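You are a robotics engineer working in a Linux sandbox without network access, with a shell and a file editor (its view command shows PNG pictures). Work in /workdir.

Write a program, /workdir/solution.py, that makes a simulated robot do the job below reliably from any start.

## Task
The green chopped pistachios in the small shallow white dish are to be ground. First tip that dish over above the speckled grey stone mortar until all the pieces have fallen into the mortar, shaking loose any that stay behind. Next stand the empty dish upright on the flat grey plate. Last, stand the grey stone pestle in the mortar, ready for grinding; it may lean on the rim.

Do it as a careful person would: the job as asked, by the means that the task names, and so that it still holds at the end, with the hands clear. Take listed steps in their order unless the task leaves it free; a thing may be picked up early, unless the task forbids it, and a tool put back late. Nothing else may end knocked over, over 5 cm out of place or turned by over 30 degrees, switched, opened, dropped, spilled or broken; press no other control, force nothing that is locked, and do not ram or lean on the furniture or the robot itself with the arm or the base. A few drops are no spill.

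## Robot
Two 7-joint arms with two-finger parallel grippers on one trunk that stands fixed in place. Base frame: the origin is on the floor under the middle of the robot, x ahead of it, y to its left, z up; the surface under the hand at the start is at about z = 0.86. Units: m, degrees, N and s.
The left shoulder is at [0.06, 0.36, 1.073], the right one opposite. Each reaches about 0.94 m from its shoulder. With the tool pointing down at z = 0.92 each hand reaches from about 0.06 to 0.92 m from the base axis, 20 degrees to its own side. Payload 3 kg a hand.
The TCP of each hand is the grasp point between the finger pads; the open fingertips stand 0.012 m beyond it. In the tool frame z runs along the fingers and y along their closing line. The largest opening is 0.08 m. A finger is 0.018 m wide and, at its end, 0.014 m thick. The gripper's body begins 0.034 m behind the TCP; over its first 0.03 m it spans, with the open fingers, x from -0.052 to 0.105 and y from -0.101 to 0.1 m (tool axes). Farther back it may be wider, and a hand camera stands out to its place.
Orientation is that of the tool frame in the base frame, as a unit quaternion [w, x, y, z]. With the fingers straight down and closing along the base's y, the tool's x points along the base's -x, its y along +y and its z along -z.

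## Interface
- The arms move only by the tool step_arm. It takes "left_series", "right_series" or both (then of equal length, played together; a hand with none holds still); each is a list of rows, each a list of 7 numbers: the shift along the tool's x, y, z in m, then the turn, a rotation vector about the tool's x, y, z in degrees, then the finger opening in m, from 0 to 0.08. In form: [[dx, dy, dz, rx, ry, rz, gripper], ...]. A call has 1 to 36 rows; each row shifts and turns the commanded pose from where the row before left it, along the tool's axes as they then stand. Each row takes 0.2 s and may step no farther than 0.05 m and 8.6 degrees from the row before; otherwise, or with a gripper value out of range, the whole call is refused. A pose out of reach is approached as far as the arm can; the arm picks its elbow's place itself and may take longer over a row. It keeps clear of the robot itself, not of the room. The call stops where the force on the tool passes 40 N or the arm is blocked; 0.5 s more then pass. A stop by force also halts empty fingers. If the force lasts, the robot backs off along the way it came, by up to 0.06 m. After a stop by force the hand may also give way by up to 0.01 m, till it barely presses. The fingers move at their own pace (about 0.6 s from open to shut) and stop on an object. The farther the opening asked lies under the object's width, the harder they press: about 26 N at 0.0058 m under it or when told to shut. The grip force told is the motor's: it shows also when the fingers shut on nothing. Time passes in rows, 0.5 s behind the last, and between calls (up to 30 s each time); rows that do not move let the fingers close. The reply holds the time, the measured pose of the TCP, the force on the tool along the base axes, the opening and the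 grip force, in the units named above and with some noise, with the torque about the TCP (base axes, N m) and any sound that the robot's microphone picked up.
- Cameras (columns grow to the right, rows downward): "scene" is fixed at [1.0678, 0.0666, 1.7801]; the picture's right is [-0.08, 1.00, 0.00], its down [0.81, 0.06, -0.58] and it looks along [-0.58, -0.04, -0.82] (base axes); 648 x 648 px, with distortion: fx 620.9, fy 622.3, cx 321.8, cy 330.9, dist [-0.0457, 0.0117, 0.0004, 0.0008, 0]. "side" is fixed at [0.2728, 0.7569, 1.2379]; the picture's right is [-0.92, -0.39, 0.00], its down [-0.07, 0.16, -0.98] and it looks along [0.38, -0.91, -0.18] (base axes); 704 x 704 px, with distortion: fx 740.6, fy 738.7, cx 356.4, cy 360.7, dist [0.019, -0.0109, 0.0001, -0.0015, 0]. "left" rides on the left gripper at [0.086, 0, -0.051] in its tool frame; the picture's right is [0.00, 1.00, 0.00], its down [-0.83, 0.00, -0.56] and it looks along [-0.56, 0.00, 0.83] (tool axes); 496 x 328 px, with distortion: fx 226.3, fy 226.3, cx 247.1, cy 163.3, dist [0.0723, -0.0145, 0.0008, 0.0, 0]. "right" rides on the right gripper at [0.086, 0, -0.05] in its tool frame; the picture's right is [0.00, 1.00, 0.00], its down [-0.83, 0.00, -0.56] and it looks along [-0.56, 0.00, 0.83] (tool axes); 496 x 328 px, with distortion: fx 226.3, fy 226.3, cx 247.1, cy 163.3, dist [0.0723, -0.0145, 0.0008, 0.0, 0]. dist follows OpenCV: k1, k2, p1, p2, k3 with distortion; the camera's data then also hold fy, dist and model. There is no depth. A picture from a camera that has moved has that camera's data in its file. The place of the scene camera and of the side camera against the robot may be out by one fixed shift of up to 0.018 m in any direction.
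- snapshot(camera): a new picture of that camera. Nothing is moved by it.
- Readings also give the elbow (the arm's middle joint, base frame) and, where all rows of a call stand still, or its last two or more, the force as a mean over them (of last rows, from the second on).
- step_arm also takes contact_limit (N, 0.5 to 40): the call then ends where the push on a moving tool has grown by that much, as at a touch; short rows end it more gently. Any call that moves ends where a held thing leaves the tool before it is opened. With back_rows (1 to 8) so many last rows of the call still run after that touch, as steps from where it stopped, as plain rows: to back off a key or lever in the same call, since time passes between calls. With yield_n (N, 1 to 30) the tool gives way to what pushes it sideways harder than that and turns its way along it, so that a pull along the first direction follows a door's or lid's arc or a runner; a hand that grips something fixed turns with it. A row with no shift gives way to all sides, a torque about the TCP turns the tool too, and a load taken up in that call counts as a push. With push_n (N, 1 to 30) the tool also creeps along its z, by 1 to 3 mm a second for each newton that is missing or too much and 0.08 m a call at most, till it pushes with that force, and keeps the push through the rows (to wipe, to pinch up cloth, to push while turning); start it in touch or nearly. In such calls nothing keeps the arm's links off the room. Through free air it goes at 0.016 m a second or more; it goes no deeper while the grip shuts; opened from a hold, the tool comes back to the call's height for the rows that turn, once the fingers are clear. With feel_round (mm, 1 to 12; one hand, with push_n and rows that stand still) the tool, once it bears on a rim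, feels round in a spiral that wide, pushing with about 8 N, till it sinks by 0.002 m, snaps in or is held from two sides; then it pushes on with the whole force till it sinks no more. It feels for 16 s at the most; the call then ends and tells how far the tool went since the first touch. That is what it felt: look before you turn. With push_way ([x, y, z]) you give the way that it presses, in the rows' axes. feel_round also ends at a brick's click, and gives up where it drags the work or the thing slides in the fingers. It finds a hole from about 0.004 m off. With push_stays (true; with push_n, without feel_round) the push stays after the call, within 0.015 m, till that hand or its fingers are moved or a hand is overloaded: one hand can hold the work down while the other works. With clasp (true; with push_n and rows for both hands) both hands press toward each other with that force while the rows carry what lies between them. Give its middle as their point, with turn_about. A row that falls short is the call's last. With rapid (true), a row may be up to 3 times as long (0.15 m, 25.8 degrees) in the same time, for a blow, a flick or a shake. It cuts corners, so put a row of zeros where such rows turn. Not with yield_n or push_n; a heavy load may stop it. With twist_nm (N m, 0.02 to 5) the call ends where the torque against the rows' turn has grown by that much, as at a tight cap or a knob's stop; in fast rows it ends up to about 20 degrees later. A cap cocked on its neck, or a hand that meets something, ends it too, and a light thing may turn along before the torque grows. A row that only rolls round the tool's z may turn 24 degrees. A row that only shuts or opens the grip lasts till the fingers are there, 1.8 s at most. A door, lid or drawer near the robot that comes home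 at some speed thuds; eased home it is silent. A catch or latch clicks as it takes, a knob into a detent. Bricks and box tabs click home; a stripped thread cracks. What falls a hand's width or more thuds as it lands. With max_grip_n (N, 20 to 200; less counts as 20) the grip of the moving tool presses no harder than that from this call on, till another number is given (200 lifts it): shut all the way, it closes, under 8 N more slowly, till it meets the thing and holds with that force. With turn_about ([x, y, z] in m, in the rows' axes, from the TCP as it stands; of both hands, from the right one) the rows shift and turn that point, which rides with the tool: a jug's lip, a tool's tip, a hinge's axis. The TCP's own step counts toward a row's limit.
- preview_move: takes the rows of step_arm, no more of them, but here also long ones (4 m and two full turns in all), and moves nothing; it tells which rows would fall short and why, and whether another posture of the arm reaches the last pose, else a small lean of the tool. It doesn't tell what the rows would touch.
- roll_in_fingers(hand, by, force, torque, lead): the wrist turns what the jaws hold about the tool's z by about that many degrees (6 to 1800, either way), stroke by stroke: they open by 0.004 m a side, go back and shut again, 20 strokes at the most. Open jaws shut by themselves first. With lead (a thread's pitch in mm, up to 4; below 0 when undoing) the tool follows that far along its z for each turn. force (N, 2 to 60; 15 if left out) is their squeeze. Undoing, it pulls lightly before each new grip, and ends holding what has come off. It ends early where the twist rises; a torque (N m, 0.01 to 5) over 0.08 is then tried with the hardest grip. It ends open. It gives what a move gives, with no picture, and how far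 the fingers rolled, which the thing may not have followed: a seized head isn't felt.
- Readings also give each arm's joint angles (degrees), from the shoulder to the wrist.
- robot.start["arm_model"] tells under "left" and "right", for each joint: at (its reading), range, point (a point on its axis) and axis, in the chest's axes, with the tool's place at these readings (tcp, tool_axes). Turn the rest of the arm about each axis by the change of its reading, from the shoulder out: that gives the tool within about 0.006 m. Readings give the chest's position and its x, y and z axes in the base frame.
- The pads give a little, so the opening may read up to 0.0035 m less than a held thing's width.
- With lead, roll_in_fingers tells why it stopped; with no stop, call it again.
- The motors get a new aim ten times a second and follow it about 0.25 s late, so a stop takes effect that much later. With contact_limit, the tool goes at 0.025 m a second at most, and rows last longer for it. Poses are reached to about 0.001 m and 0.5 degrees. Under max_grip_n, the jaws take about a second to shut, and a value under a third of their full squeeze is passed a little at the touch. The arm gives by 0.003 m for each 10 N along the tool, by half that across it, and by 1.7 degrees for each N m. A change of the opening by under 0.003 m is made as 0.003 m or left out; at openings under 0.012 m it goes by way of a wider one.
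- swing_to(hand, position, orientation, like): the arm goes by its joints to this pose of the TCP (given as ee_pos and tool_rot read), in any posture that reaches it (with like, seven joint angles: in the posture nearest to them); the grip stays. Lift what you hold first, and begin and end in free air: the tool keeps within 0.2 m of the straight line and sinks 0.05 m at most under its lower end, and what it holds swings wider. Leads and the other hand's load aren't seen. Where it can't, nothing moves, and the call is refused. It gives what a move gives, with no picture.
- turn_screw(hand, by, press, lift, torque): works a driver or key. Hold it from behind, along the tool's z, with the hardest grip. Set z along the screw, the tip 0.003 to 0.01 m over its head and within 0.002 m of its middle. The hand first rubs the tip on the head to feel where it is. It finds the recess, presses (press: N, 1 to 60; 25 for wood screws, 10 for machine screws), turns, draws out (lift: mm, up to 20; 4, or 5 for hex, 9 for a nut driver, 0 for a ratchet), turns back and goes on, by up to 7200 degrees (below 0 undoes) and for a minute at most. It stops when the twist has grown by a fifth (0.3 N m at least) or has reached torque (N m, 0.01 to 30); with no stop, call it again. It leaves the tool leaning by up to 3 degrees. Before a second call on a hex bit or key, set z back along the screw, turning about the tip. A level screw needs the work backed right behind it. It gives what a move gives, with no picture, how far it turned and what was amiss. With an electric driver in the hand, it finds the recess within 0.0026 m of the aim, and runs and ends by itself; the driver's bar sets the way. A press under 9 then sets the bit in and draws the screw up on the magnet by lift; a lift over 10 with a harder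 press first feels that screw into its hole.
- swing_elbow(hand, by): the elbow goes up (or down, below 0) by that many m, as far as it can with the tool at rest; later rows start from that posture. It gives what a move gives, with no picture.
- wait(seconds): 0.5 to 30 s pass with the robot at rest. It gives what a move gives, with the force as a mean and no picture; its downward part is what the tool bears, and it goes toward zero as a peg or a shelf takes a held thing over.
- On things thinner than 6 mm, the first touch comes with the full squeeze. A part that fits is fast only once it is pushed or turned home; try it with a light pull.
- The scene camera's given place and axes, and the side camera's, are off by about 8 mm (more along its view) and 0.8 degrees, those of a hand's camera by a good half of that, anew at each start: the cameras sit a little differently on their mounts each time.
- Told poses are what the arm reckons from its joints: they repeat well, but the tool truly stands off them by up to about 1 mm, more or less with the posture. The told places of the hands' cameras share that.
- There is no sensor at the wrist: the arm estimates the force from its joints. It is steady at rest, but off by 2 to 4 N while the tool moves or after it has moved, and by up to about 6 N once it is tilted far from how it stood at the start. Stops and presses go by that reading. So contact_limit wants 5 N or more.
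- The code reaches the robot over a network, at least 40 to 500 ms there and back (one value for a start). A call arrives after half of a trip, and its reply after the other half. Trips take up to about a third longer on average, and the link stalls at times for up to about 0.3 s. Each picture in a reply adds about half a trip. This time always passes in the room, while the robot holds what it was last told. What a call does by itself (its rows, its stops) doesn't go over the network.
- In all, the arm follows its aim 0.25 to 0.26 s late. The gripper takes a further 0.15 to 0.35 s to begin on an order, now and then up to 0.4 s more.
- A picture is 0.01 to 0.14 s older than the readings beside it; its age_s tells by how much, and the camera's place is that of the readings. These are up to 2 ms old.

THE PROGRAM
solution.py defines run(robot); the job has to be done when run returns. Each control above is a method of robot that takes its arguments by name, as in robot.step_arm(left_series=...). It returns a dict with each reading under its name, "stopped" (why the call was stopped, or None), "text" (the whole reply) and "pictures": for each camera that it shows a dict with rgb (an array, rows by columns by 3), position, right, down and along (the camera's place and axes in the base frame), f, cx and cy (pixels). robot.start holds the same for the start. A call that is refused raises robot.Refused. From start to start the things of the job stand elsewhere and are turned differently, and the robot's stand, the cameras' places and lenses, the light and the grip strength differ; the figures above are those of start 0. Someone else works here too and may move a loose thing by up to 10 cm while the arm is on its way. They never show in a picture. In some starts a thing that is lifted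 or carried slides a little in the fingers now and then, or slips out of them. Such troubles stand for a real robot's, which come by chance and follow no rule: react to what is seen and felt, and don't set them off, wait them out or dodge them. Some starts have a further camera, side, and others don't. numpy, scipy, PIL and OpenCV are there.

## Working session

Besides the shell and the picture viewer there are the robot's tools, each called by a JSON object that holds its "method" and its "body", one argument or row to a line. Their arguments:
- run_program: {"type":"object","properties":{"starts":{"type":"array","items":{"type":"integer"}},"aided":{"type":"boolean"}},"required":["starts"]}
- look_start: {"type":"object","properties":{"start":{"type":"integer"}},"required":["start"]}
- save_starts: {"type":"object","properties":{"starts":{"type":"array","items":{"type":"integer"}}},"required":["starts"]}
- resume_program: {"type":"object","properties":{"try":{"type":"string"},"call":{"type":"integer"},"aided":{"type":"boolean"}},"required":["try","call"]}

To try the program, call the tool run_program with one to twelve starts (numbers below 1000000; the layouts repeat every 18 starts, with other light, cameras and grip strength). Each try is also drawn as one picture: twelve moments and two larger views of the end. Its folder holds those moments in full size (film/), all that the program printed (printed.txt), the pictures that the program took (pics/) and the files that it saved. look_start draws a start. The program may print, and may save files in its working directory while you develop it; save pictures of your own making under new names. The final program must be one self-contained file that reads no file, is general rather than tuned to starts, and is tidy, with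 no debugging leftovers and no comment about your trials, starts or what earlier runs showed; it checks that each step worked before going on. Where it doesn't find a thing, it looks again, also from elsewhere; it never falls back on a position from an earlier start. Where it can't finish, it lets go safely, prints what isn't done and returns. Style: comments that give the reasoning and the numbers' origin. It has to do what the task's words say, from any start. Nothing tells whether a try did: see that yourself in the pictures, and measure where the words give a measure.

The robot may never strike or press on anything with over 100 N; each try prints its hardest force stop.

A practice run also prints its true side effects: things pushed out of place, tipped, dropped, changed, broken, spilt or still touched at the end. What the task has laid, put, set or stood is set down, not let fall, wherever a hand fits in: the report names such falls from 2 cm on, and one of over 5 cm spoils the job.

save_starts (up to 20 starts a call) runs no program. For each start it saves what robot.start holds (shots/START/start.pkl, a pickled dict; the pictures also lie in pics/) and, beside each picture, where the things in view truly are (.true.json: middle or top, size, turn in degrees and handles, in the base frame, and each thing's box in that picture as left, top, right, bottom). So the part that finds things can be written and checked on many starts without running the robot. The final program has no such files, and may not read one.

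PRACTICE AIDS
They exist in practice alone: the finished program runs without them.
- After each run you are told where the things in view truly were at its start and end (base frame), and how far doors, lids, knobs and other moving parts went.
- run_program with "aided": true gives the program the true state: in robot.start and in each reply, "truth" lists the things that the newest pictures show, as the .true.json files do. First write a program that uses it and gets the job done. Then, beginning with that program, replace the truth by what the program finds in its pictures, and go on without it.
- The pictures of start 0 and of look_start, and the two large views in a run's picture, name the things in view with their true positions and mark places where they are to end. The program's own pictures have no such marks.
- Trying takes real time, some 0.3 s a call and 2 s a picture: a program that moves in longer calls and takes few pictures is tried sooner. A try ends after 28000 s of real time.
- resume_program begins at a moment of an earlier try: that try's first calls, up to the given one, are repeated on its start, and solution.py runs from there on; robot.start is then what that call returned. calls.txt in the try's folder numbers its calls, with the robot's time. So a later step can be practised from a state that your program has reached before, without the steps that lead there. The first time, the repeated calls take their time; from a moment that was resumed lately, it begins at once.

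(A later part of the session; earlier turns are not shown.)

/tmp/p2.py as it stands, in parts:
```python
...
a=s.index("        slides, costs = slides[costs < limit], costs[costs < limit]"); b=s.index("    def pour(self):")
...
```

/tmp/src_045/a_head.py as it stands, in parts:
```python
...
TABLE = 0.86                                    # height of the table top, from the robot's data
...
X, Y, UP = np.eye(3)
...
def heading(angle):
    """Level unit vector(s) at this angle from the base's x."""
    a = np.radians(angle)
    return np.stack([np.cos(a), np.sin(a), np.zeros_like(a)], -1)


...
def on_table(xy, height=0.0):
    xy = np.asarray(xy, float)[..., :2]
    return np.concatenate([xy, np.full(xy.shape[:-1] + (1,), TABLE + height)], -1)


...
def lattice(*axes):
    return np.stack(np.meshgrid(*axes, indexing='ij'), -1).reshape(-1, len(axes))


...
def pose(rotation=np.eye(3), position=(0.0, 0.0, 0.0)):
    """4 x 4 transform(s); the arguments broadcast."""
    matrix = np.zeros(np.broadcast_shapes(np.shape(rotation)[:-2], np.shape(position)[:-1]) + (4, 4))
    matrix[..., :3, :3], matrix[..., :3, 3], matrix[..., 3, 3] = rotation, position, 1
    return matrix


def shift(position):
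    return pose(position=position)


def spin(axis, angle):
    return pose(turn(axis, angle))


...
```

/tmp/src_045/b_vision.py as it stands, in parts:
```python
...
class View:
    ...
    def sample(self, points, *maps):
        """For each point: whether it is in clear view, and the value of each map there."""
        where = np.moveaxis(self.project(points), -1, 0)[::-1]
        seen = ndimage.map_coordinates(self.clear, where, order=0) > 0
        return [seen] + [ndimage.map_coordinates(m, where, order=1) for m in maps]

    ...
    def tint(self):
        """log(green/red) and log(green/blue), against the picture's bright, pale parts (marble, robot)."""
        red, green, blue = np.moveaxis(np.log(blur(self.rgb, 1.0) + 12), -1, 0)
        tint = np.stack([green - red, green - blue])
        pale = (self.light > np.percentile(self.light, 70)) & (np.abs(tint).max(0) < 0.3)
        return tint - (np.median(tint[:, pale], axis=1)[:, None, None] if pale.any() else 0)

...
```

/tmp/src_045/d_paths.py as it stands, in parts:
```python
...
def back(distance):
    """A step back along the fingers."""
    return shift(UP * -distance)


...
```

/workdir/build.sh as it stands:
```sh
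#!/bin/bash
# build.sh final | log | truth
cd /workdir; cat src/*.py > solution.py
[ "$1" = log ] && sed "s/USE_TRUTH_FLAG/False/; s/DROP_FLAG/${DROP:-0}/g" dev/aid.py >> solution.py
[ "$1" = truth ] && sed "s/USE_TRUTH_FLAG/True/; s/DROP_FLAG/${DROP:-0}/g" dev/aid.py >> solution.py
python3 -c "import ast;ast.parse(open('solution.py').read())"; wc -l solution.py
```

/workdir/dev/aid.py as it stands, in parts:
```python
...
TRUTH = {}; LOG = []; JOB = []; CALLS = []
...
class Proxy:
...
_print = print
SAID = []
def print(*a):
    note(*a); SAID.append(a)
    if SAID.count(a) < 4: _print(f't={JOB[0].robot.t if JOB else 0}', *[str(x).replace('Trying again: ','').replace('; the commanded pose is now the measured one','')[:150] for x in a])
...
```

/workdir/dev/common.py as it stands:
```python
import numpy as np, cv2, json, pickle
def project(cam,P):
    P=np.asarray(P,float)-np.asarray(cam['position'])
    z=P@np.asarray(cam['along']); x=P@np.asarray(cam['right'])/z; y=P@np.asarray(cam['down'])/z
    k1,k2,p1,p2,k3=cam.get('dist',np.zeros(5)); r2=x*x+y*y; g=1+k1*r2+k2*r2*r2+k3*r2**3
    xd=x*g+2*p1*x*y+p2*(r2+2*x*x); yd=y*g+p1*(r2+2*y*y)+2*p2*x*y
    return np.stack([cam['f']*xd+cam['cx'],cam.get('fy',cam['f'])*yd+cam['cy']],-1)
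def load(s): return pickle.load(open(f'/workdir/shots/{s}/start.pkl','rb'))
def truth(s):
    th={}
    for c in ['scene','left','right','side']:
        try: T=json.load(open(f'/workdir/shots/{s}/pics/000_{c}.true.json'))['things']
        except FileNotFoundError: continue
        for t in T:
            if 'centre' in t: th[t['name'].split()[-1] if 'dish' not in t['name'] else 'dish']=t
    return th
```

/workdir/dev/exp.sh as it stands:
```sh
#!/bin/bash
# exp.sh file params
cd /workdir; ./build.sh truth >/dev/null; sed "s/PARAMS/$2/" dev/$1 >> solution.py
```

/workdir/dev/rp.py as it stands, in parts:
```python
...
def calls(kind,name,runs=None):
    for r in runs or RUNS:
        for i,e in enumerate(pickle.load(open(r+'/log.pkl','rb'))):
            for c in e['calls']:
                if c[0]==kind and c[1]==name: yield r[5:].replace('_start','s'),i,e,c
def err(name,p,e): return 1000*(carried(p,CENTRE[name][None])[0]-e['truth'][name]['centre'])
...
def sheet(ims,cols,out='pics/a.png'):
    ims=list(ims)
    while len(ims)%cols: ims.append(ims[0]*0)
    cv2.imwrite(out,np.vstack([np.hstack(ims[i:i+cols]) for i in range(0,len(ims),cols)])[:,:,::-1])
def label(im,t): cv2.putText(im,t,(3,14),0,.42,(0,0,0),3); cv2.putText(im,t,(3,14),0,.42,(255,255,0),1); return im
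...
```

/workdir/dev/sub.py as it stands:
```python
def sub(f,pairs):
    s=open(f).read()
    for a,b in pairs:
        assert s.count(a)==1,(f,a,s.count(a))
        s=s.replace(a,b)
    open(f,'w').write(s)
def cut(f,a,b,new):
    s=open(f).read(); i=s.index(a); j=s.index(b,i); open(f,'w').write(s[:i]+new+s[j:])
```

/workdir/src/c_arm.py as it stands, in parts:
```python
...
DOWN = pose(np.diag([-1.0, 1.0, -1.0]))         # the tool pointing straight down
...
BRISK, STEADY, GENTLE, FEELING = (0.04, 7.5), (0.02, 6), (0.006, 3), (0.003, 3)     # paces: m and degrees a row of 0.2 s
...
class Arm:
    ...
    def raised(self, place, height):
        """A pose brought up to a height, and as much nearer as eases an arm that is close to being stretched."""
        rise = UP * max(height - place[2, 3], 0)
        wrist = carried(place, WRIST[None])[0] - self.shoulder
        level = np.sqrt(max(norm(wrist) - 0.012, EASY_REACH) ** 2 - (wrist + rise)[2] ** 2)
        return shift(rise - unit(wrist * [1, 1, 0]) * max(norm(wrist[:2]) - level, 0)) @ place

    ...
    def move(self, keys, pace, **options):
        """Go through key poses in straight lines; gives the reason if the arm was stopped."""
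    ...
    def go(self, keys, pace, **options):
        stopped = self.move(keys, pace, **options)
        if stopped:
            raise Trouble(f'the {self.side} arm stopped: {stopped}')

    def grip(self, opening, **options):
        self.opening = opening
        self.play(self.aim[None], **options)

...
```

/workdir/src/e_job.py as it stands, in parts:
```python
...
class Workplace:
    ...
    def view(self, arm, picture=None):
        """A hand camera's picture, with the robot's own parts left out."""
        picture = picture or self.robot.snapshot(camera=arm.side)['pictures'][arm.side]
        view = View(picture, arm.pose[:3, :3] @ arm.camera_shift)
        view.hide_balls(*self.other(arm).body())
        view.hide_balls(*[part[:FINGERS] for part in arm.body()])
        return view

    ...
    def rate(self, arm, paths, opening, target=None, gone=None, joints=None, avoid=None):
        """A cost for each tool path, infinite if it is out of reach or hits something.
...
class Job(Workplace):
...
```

View /workdir/pics/a.png

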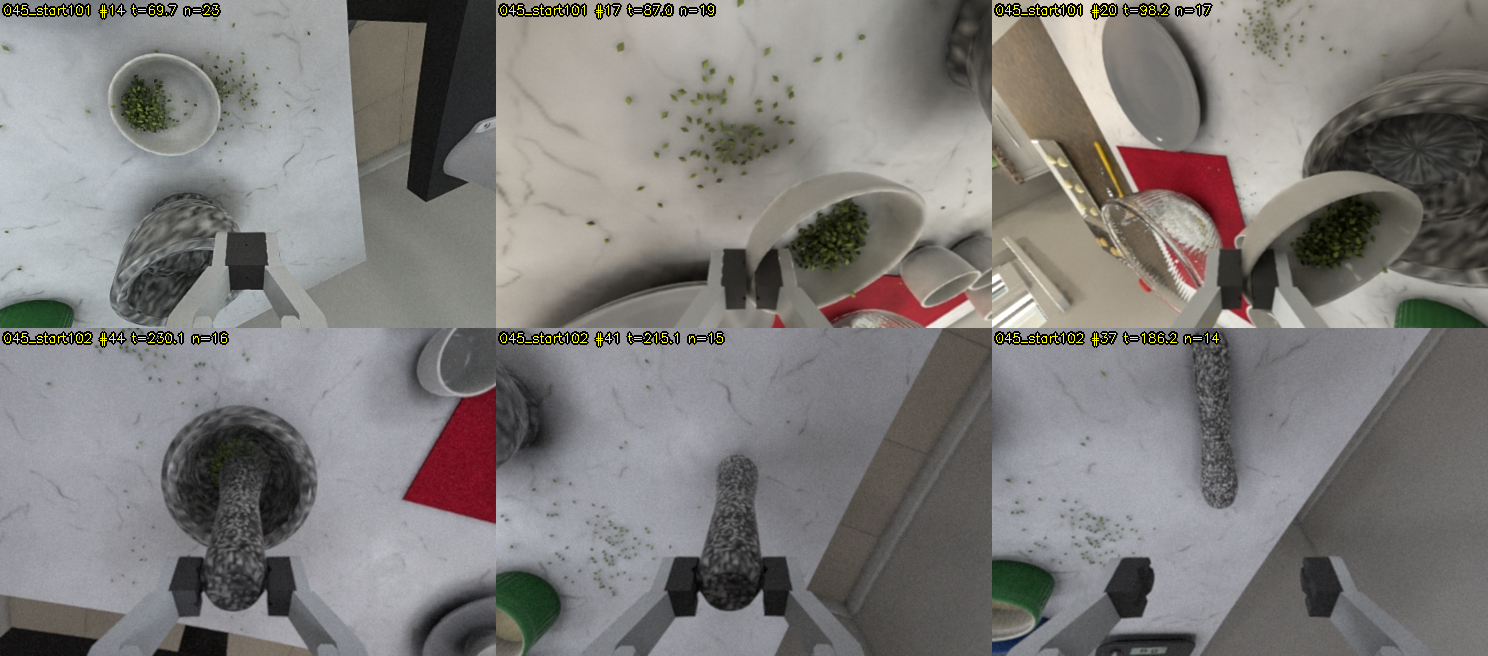

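```bash
cd /workdir
tail -n 3 runs/045_start101/calls.txt; cat > dev/exp_pick.py <<'E'

def run(robot):
    TRUTH.clear(); LOG.clear(); CALLS.clear(); JOB.clear(); SAID.clear()
    _print(list(robot.start.keys()))
    robot = Proxy(robot); job = Job(robot); a = job.arms[1]; pics = []
    dish = np.array([0.612, -0.298, 0.9])
    def pieces(v):
        g = (v.tint[1] - ndimage.median_filter(v.tint[1], 31) > .07) & (cv2.morphologyEx(v.light, cv2.MORPH_BLACKHAT, np.ones((21, 21))) > .1)
        P = on_table(lattice(np.arange(.47, .66, .001), np.arange(-.19, -.05, .001)), .0015)
        seen, val = v.sample(P, np.float32(g)); return P[seen & (val > .5)]
    spot = on_table((.55, -.11)); floor = None
    try:
        for k in range(6):
            over = shift(spot + [-.02, 0, .10]) @ DOWN
            a.go([a.raised(a.aim, 1.0), a.raised(over, 1.0), over], BRISK); a.grip(.08)
            v = job.view(a); P = pieces(v); pics.append(v.rgb.astype(np.uint8))
            best = max(((np.sum((np.abs((P - c) @ heading(y)) < .008) & (np.abs((P - c) @ heading(y + 90)) < .036)), y, tuple(c)) for c in P[::7] for y in (-45., -20., 0., 20., 45.)))
            n, yaw, c = best; tool = shift(np.array(c) * [1, 1, 0] + UP * (TABLE + .012)) @ spin(UP, yaw) @ DOWN
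            a.go(tool @ back(.006), STEADY)
            if floor is None:
                st = a.move(tool @ back(-.004), (.001, 3), contact_limit=5); floor = a.pose[2, 3]; _print('touch', floor, st and st[:40])
            tool[2, 3] = floor + [0, .0005, .001, 0, .0005, -.0005][k]; a.go(tool, GENTLE); z = a.pose[2, 3]
            a.grip(0.0, max_grip_n=[20, 20, 20, 200, 200, 20][k]); w = a.width
            a.move(tool @ back(.06), STEADY); pics.append(job.view(a).rgb.astype(np.uint8)); w2 = a.width
            drop = shift(dish + UP * .01) @ DOWN
            a.move([a.raised(drop, .94), drop], BRISK); a.grip(.02); a.move(drop @ back(.05), STEADY); pics.append(job.view(a).rgb.astype(np.uint8))
            _print(k, 'mm2', len(P), 'in strip', n, 'z', z, 'w', w, w2, 't', robot.t)
    finally:
        pickle.dump(pics, open('picks.pkl', 'wb'))
E
dev/exp.sh exp_pick.py x
```

```text
163 223.3 s snapshot
164 223.4 s snapshot
165 223.5 s snapshot
```

{"method": "resume_program", "body": {
  "try": "045_start101",
  "call": 165,
  "aided": true
}}

```text
start 101: the program crashed; ended at 301 s after 54 calls; force stops 1, the hardest at 40 N; side effects: none; picture: runs/046_start101/film.png
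truly, at the start (base frame, m): dish of chopped pistachios middle [0.861, 0.221, 0.875], turned -135.0 degrees; mortar middle [0.686, 0.021, 0.905], turned 170.0 degrees; side plate middle [0.611, -0.3, 0.87], turned 88.0 degrees; pestle middle [0.692, 0.172, 0.879], turned 168.0 degrees; mortar top [0.686, 0.021, 0.884], turned 170.0 degrees
truly, at the end (base frame, m): dish of chopped pistachios middle [0.612, -0.298, 0.881], turned -124.0 degrees; mortar middle [0.688, 0.023, 0.905], turned 171.0 degrees; side plate middle [0.611, -0.3, 0.87], turned 88.0 degrees; pestle middle [0.719, 0.04, 0.956], turned -153.0 degrees; mortar top [0.688, 0.023, 0.884], turned 171.0 degrees; pinch bowl middle [0.863, -0.161, 0.881], turned -90.0 degrees; fluted ramekin middle [0.937, -0.13, 0.879], turned -90.0 degrees; ramekin of semolina middle [0.92, 0.06, 0.883], turned -90.0 degrees; mixing bowl middle [0.9, -0.35, 0.919], turned -90.0 degrees; small bowl middle [1.03, -0.155, 0.888], turned -90.0 degrees; place mat middle [0.96, -0.366, 0.861], its own corners [[0.72, -0.2, 0.862], [0.72, -0.533, 0.862], [1.2, -0.533, 0.862], [1.2, -0.2, 0.862]], 100% lying open
truly, parts that move: kitchen scale tare button slides from 0 (shut) to 2 (open) mm: -0 at the start, -0 to -0 on the way, -0 at the end
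['stopped', 'text', 't', 'left_ee_pos', 'left_tool_rot', 'left_force', 'left_wrist_torque', 'left_width', 'left_grip_force', 'left_joint angles', 'left_elbow', 'right_ee_pos', 'right_tool_rot', 'right_force', 'right_wrist_torque', 'right_width', 'right_grip_force', 'right_joint angles', 'right_elbow', 'chest position', 'chest axes', 'taken', 'truth', 'pictures', 'arm_model']
touch 0.8723 stopped in row 9 (right hand): the force
0 mm2 730 in strip 290 z 0.8724 w 0.0 0.0 t 243.0
1 mm2 696 in strip 229 z 0.8741 w 0.0 0.0 t 260.1
2 mm2 611 in strip 214 z 0.8742 w 0.0 0.0 t 276.7
3 mm2 542 in strip 140 z 0.8729 w 0.0 0.0 t 292.0
Traceback (most recent call last):
  File "solution.py", line 1717, in run
    tool[2, 3] = floor + [0, .0005, .001, 0, .0005, -.0005][k]; a.go(tool, GENTLE); z = a.pose[2, 3]
                                                                ~~~~^^^^^^^^^^^^^^
  File "solution.py", line 774, in go
    raise Trouble(f'the {self.side} arm stopped: {stopped}')
<run_path>.Trouble: the right arm stopped: stopped in row 1 (right hand): the force on the tool passed its limit at 40 N (the readings are from after the stop); the commanded pose is now the measured one
```

```bash
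cd /workdir; export OMP_NUM_THREADS=1; python3 - <<'E'
exec(open('dev/rp.py').read())
P=pickle.load(open('runs/046_start101/picks.pkl','rb')); print(len(P))
sheet([label(P[i].copy(),f'{i//3}.{i%3}') for i in (0,1,2,3,4,5,9,10,11)],3)
E
```

```text
13
```

View /workdir/pics/a.png

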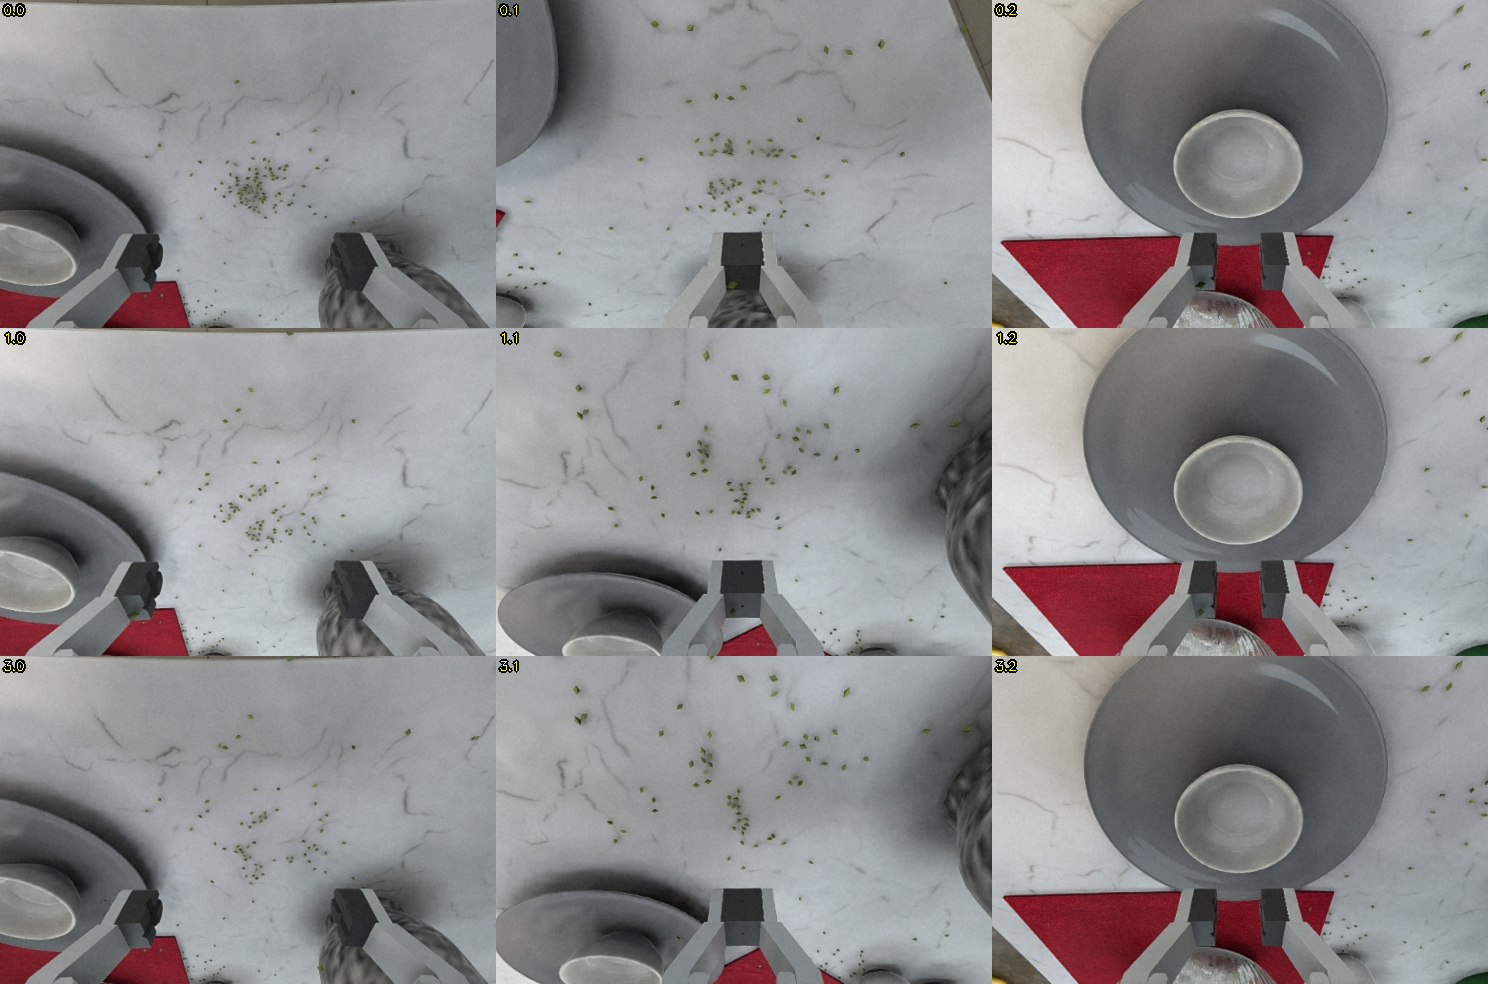

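```bash
cd /workdir; python3 - <<'E'
exec(open('dev/sub.py').read())
sub('dev/exp_pick.py',[
("    _print(list(robot.start.keys()))\n",""),
("    dish = np.array","    job.at = {'mortar': shift(on_table((.686, .021))), 'plate': shift(on_table((.611, -.3)))}\n    dish = np.array"),
("for y in (-45., -20., 0., 20., 45.)))","for y in (20., 45., 70., 90.)))"),
("            a.go(tool @ back(.006), STEADY)","            if not np.isfinite(job.rate(a, tool[None, None], .08)[0]): _print('blocked'); continue\n            a.grip(.06); a.go(tool @ back(.006), STEADY)"),
("< .036","< .027"),
("floor + [0, .0005, .001, 0, .0005, -.0005][k]","floor"),
("a.grip(0.0, max_grip_n=[20, 20, 20, 200, 200, 20][k]); w = a.width","a.grip(.04); a.grip(.025); a.grip(.014); a.grip([.006, .004, .003, .0025, .002, .0015][k]); w = a.width"),
("a.move(tool @ back(.06), STEADY); pics","a.move(tool @ back(.01), FEELING); a.move(tool @ back(.05), STEADY); pics"),
])
E
dev/exp.sh exp_pick.py x
```

```text
(no output)
```

{"method": "resume_program", "body": {
  "try": "045_start101",
  "call": 165,
  "aided": true
}}

```text
start 101: the program ran to its end; ended at 366 s after 103 calls; force stops 1, the hardest at 40 N; side effects: none; picture: runs/047_start101/film.png
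truly, at the start (base frame, m): dish of chopped pistachios middle [0.861, 0.221, 0.875], turned -135.0 degrees; mortar middle [0.686, 0.021, 0.905], turned 170.0 degrees; side plate middle [0.611, -0.3, 0.87], turned 88.0 degrees; pestle middle [0.692, 0.172, 0.879], turned 168.0 degrees; mortar top [0.686, 0.021, 0.884], turned 170.0 degrees
truly, at the end (base frame, m): dish of chopped pistachios middle [0.612, -0.298, 0.881], turned -124.0 degrees; mortar middle [0.686, 0.021, 0.905], turned 170.0 degrees; side plate middle [0.611, -0.3, 0.87], turned 88.0 degrees; pestle middle [0.716, 0.039, 0.956], turned -150.0 degrees; mortar top [0.686, 0.021, 0.884], turned 170.0 degrees; mixing bowl middle [0.9, -0.35, 0.919], turned -90.0 degrees; pinch bowl middle [0.863, -0.161, 0.881], turned -90.0 degrees; place mat middle [0.96, -0.366, 0.861], its own corners [[0.72, -0.2, 0.862], [0.72, -0.533, 0.862], [1.2, -0.533, 0.862], [1.2, -0.2, 0.862]], 100% lying open; fluted ramekin middle [0.937, -0.13, 0.879], turned -90.0 degrees; spatula middle [0.83, -0.635, 0.864], turned -8.0 degrees; small bowl middle [1.03, -0.155, 0.888], turned -90.0 degrees
touch 0.8724 stopped in row 8 (right hand): the force
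0 mm2 739 in strip 273 z 0.8725 w 0.0072 0.0072 t 247.2
1 mm2 831 in strip 336 z 0.8725 w 0.0035 0.0035 t 269.8
2 mm2 726 in strip 290 z 0.8722 w 0.007 0.0023 t 293.6
3 mm2 777 in strip 314 z 0.8731 w 0.0038 0.0038 t 315.5
4 mm2 637 in strip 184 z 0.8729 w 0.011 0.0038 t 341.9
5 mm2 552 in strip 190 z 0.8738 w 0.0 0.0 t 365.5
```

```bash
cd /workdir; export OMP_NUM_THREADS=1; python3 - <<'E'
exec(open('dev/rp.py').read())
P=pickle.load(open('runs/047_start101/picks.pkl','rb')); print(len(P))
sheet([label(P[i][70:,100:400].copy(),f'{i//3}.{i%3}') for i in (1,4,7,10,13,16,2,5,8,11,14,17)],6)
E
grep -n "stopped in" runs/047_start101/trace.txt | cut -c1-170
```

```text
18grep: runs/047_start101/trace.txt: No such file or directory
```

View /workdir/pics/a.png

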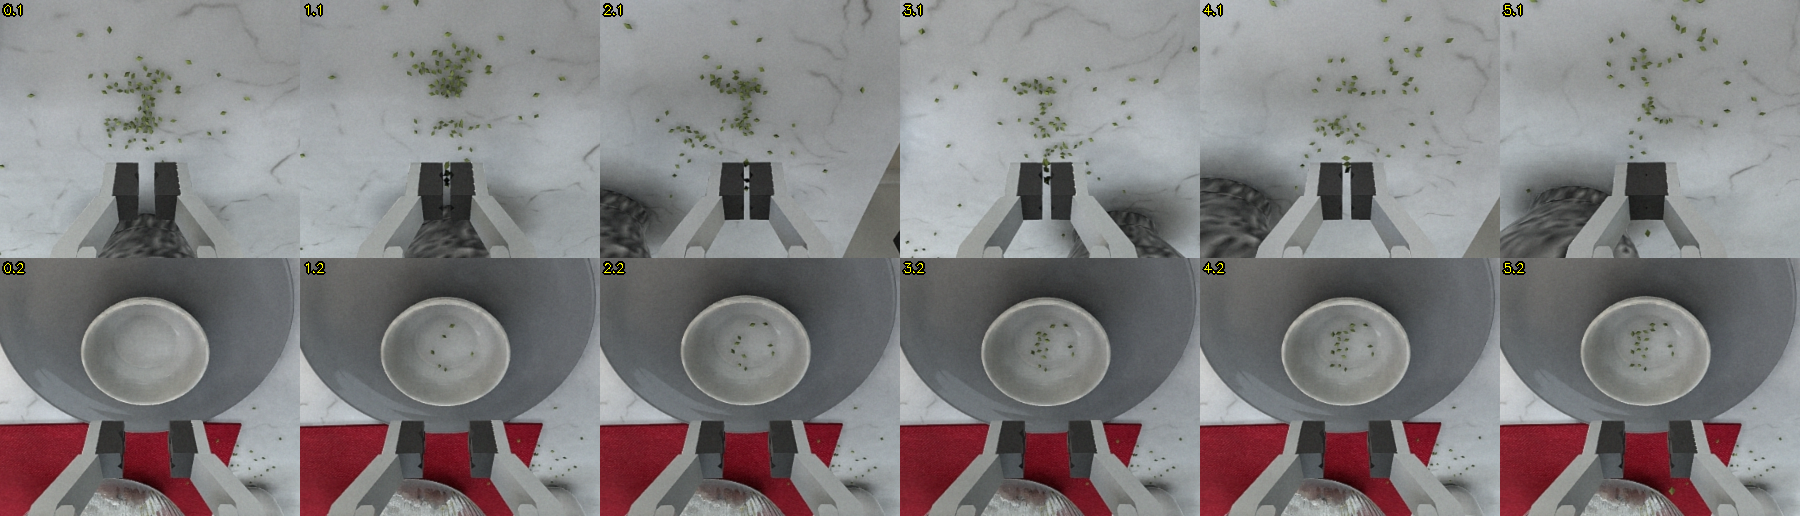

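```bash
cd /workdir; export OMP_NUM_THREADS=1; cat > dev/own.py <<'E'
exec(open('dev/rp.py').read())
S={}
for name in ('mortar','plate'):
  for r,i,e,c in calls('find',name):
    if not e['tag'].startswith('check_grip<check_both'): continue
    st=c[3]; p,q=c[4]; er=norm(err(name,p,e)[:2]); mv=norm(err(name,st['at'][name],e)[:2])
    P=st['holder_pose']@st['in_hand']
    k=(name,st['held'],('tilt' if P[2,2]<.8 else 'level',st['poured']) if st['held']=='dish' and name=='mortar' else 'high' if P[2,3]>(.95 if name=='plate' else .975) else 'low')
    S.setdefault(k,[]).append((q,er,mv))
for k,v in sorted(S.items(),key=str):
    v=np.array(v); ok=v[:,0]>=1; part=~ok&(v[:,0]>.1)&(v[:,1]<12)
    print(k,len(v),'sure',ok.sum(),'err',np.percentile(v[ok,1],[50,95,100]).round(1) if ok.any() else '','partial',part.sum(),'none',(~ok&~part).sum(),'moved',[(round(a,2),round(b),round(c)) for a,b,c in v[v[:,2]>20]])
E
RUNS="034 037 038 041 043 044 045" python3 dev/own.py; grep -h "Trying" runs/0{28,34,37,38,41,43,44,45}_start*/trace.txt | cut -c15-70 | sed -E 's/[0-9.]+//g' | sort | uniq -c | sort -rn
```

```text
('mortar', 'dish', ('level', False)) 56 sure 54 err [1.3 2.3 7.6] partial 2 none 0 moved []
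('mortar', 'dish', ('tilt', False)) 50 sure 0 err  partial 38 none 12 moved []
('mortar', 'dish', ('tilt', True)) 47 sure 0 err  partial 36 none 11 moved []
('mortar', 'pestle', 'high') 45 sure 44 err [1.3 3.5 4.3] partial 1 none 0 moved []
('mortar', 'pestle', 'low') 45 sure 40 err [1.1 2.6 3. ] partial 5 none 0 moved []
('plate', 'dish', 'high') 46 sure 44 err [2.6 4.  5.4] partial 2 none 0 moved []
('plate', 'dish', 'low') 46 sure 24 err [2.2 4.  4.3] partial 22 none 0 moved []
     19 the pestle is no longer where it was
     16 there is no way for the hand to its next place
     16 the dish has shifted in the fingers
      9 the left arm stopped: stopped in row  (left hand): the
      7 the left arm stopped: stopped in row  (left hand): the 
      6 the dish does not show where it was
      5 the grip on the pestle reads  m
      4 the pestle does not show where it was
      2 the dish has slipped out
      1 the right arm stopped: stopped in row  (right hand): th
      1 the left arm stopped: it fell short
      1 the hand was stopped on its way to the pestle
      1 the dish has slid in the fingers by  mgrep: runs/038_start*/trace.txt: No such file or directory
```

```bash
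cd /workdir; ls; wc -l src/*; cat build.sh
```

```text
build.sh
crops.py
dev
pics
runs
shots
solution.py
src
start0
summ.py
  160 src/a_head.py
  424 src/b_vision.py
  208 src/c_arm.py
  137 src/d_paths.py
  651 src/e_job.py
 1580 total
#!/bin/bash
# build.sh final | log | truth
cd /workdir; cat src/*.py > solution.py
[ "$1" = log ] && sed "s/USE_TRUTH_FLAG/False/; s/DROP_FLAG/${DROP:-0}/g" dev/aid.py >> solution.py
[ "$1" = truth ] && sed "s/USE_TRUTH_FLAG/True/; s/DROP_FLAG/${DROP:-0}/g" dev/aid.py >> solution.py
python3 -c "import ast;ast.parse(open('solution.py').read())"; wc -l solution.py
```

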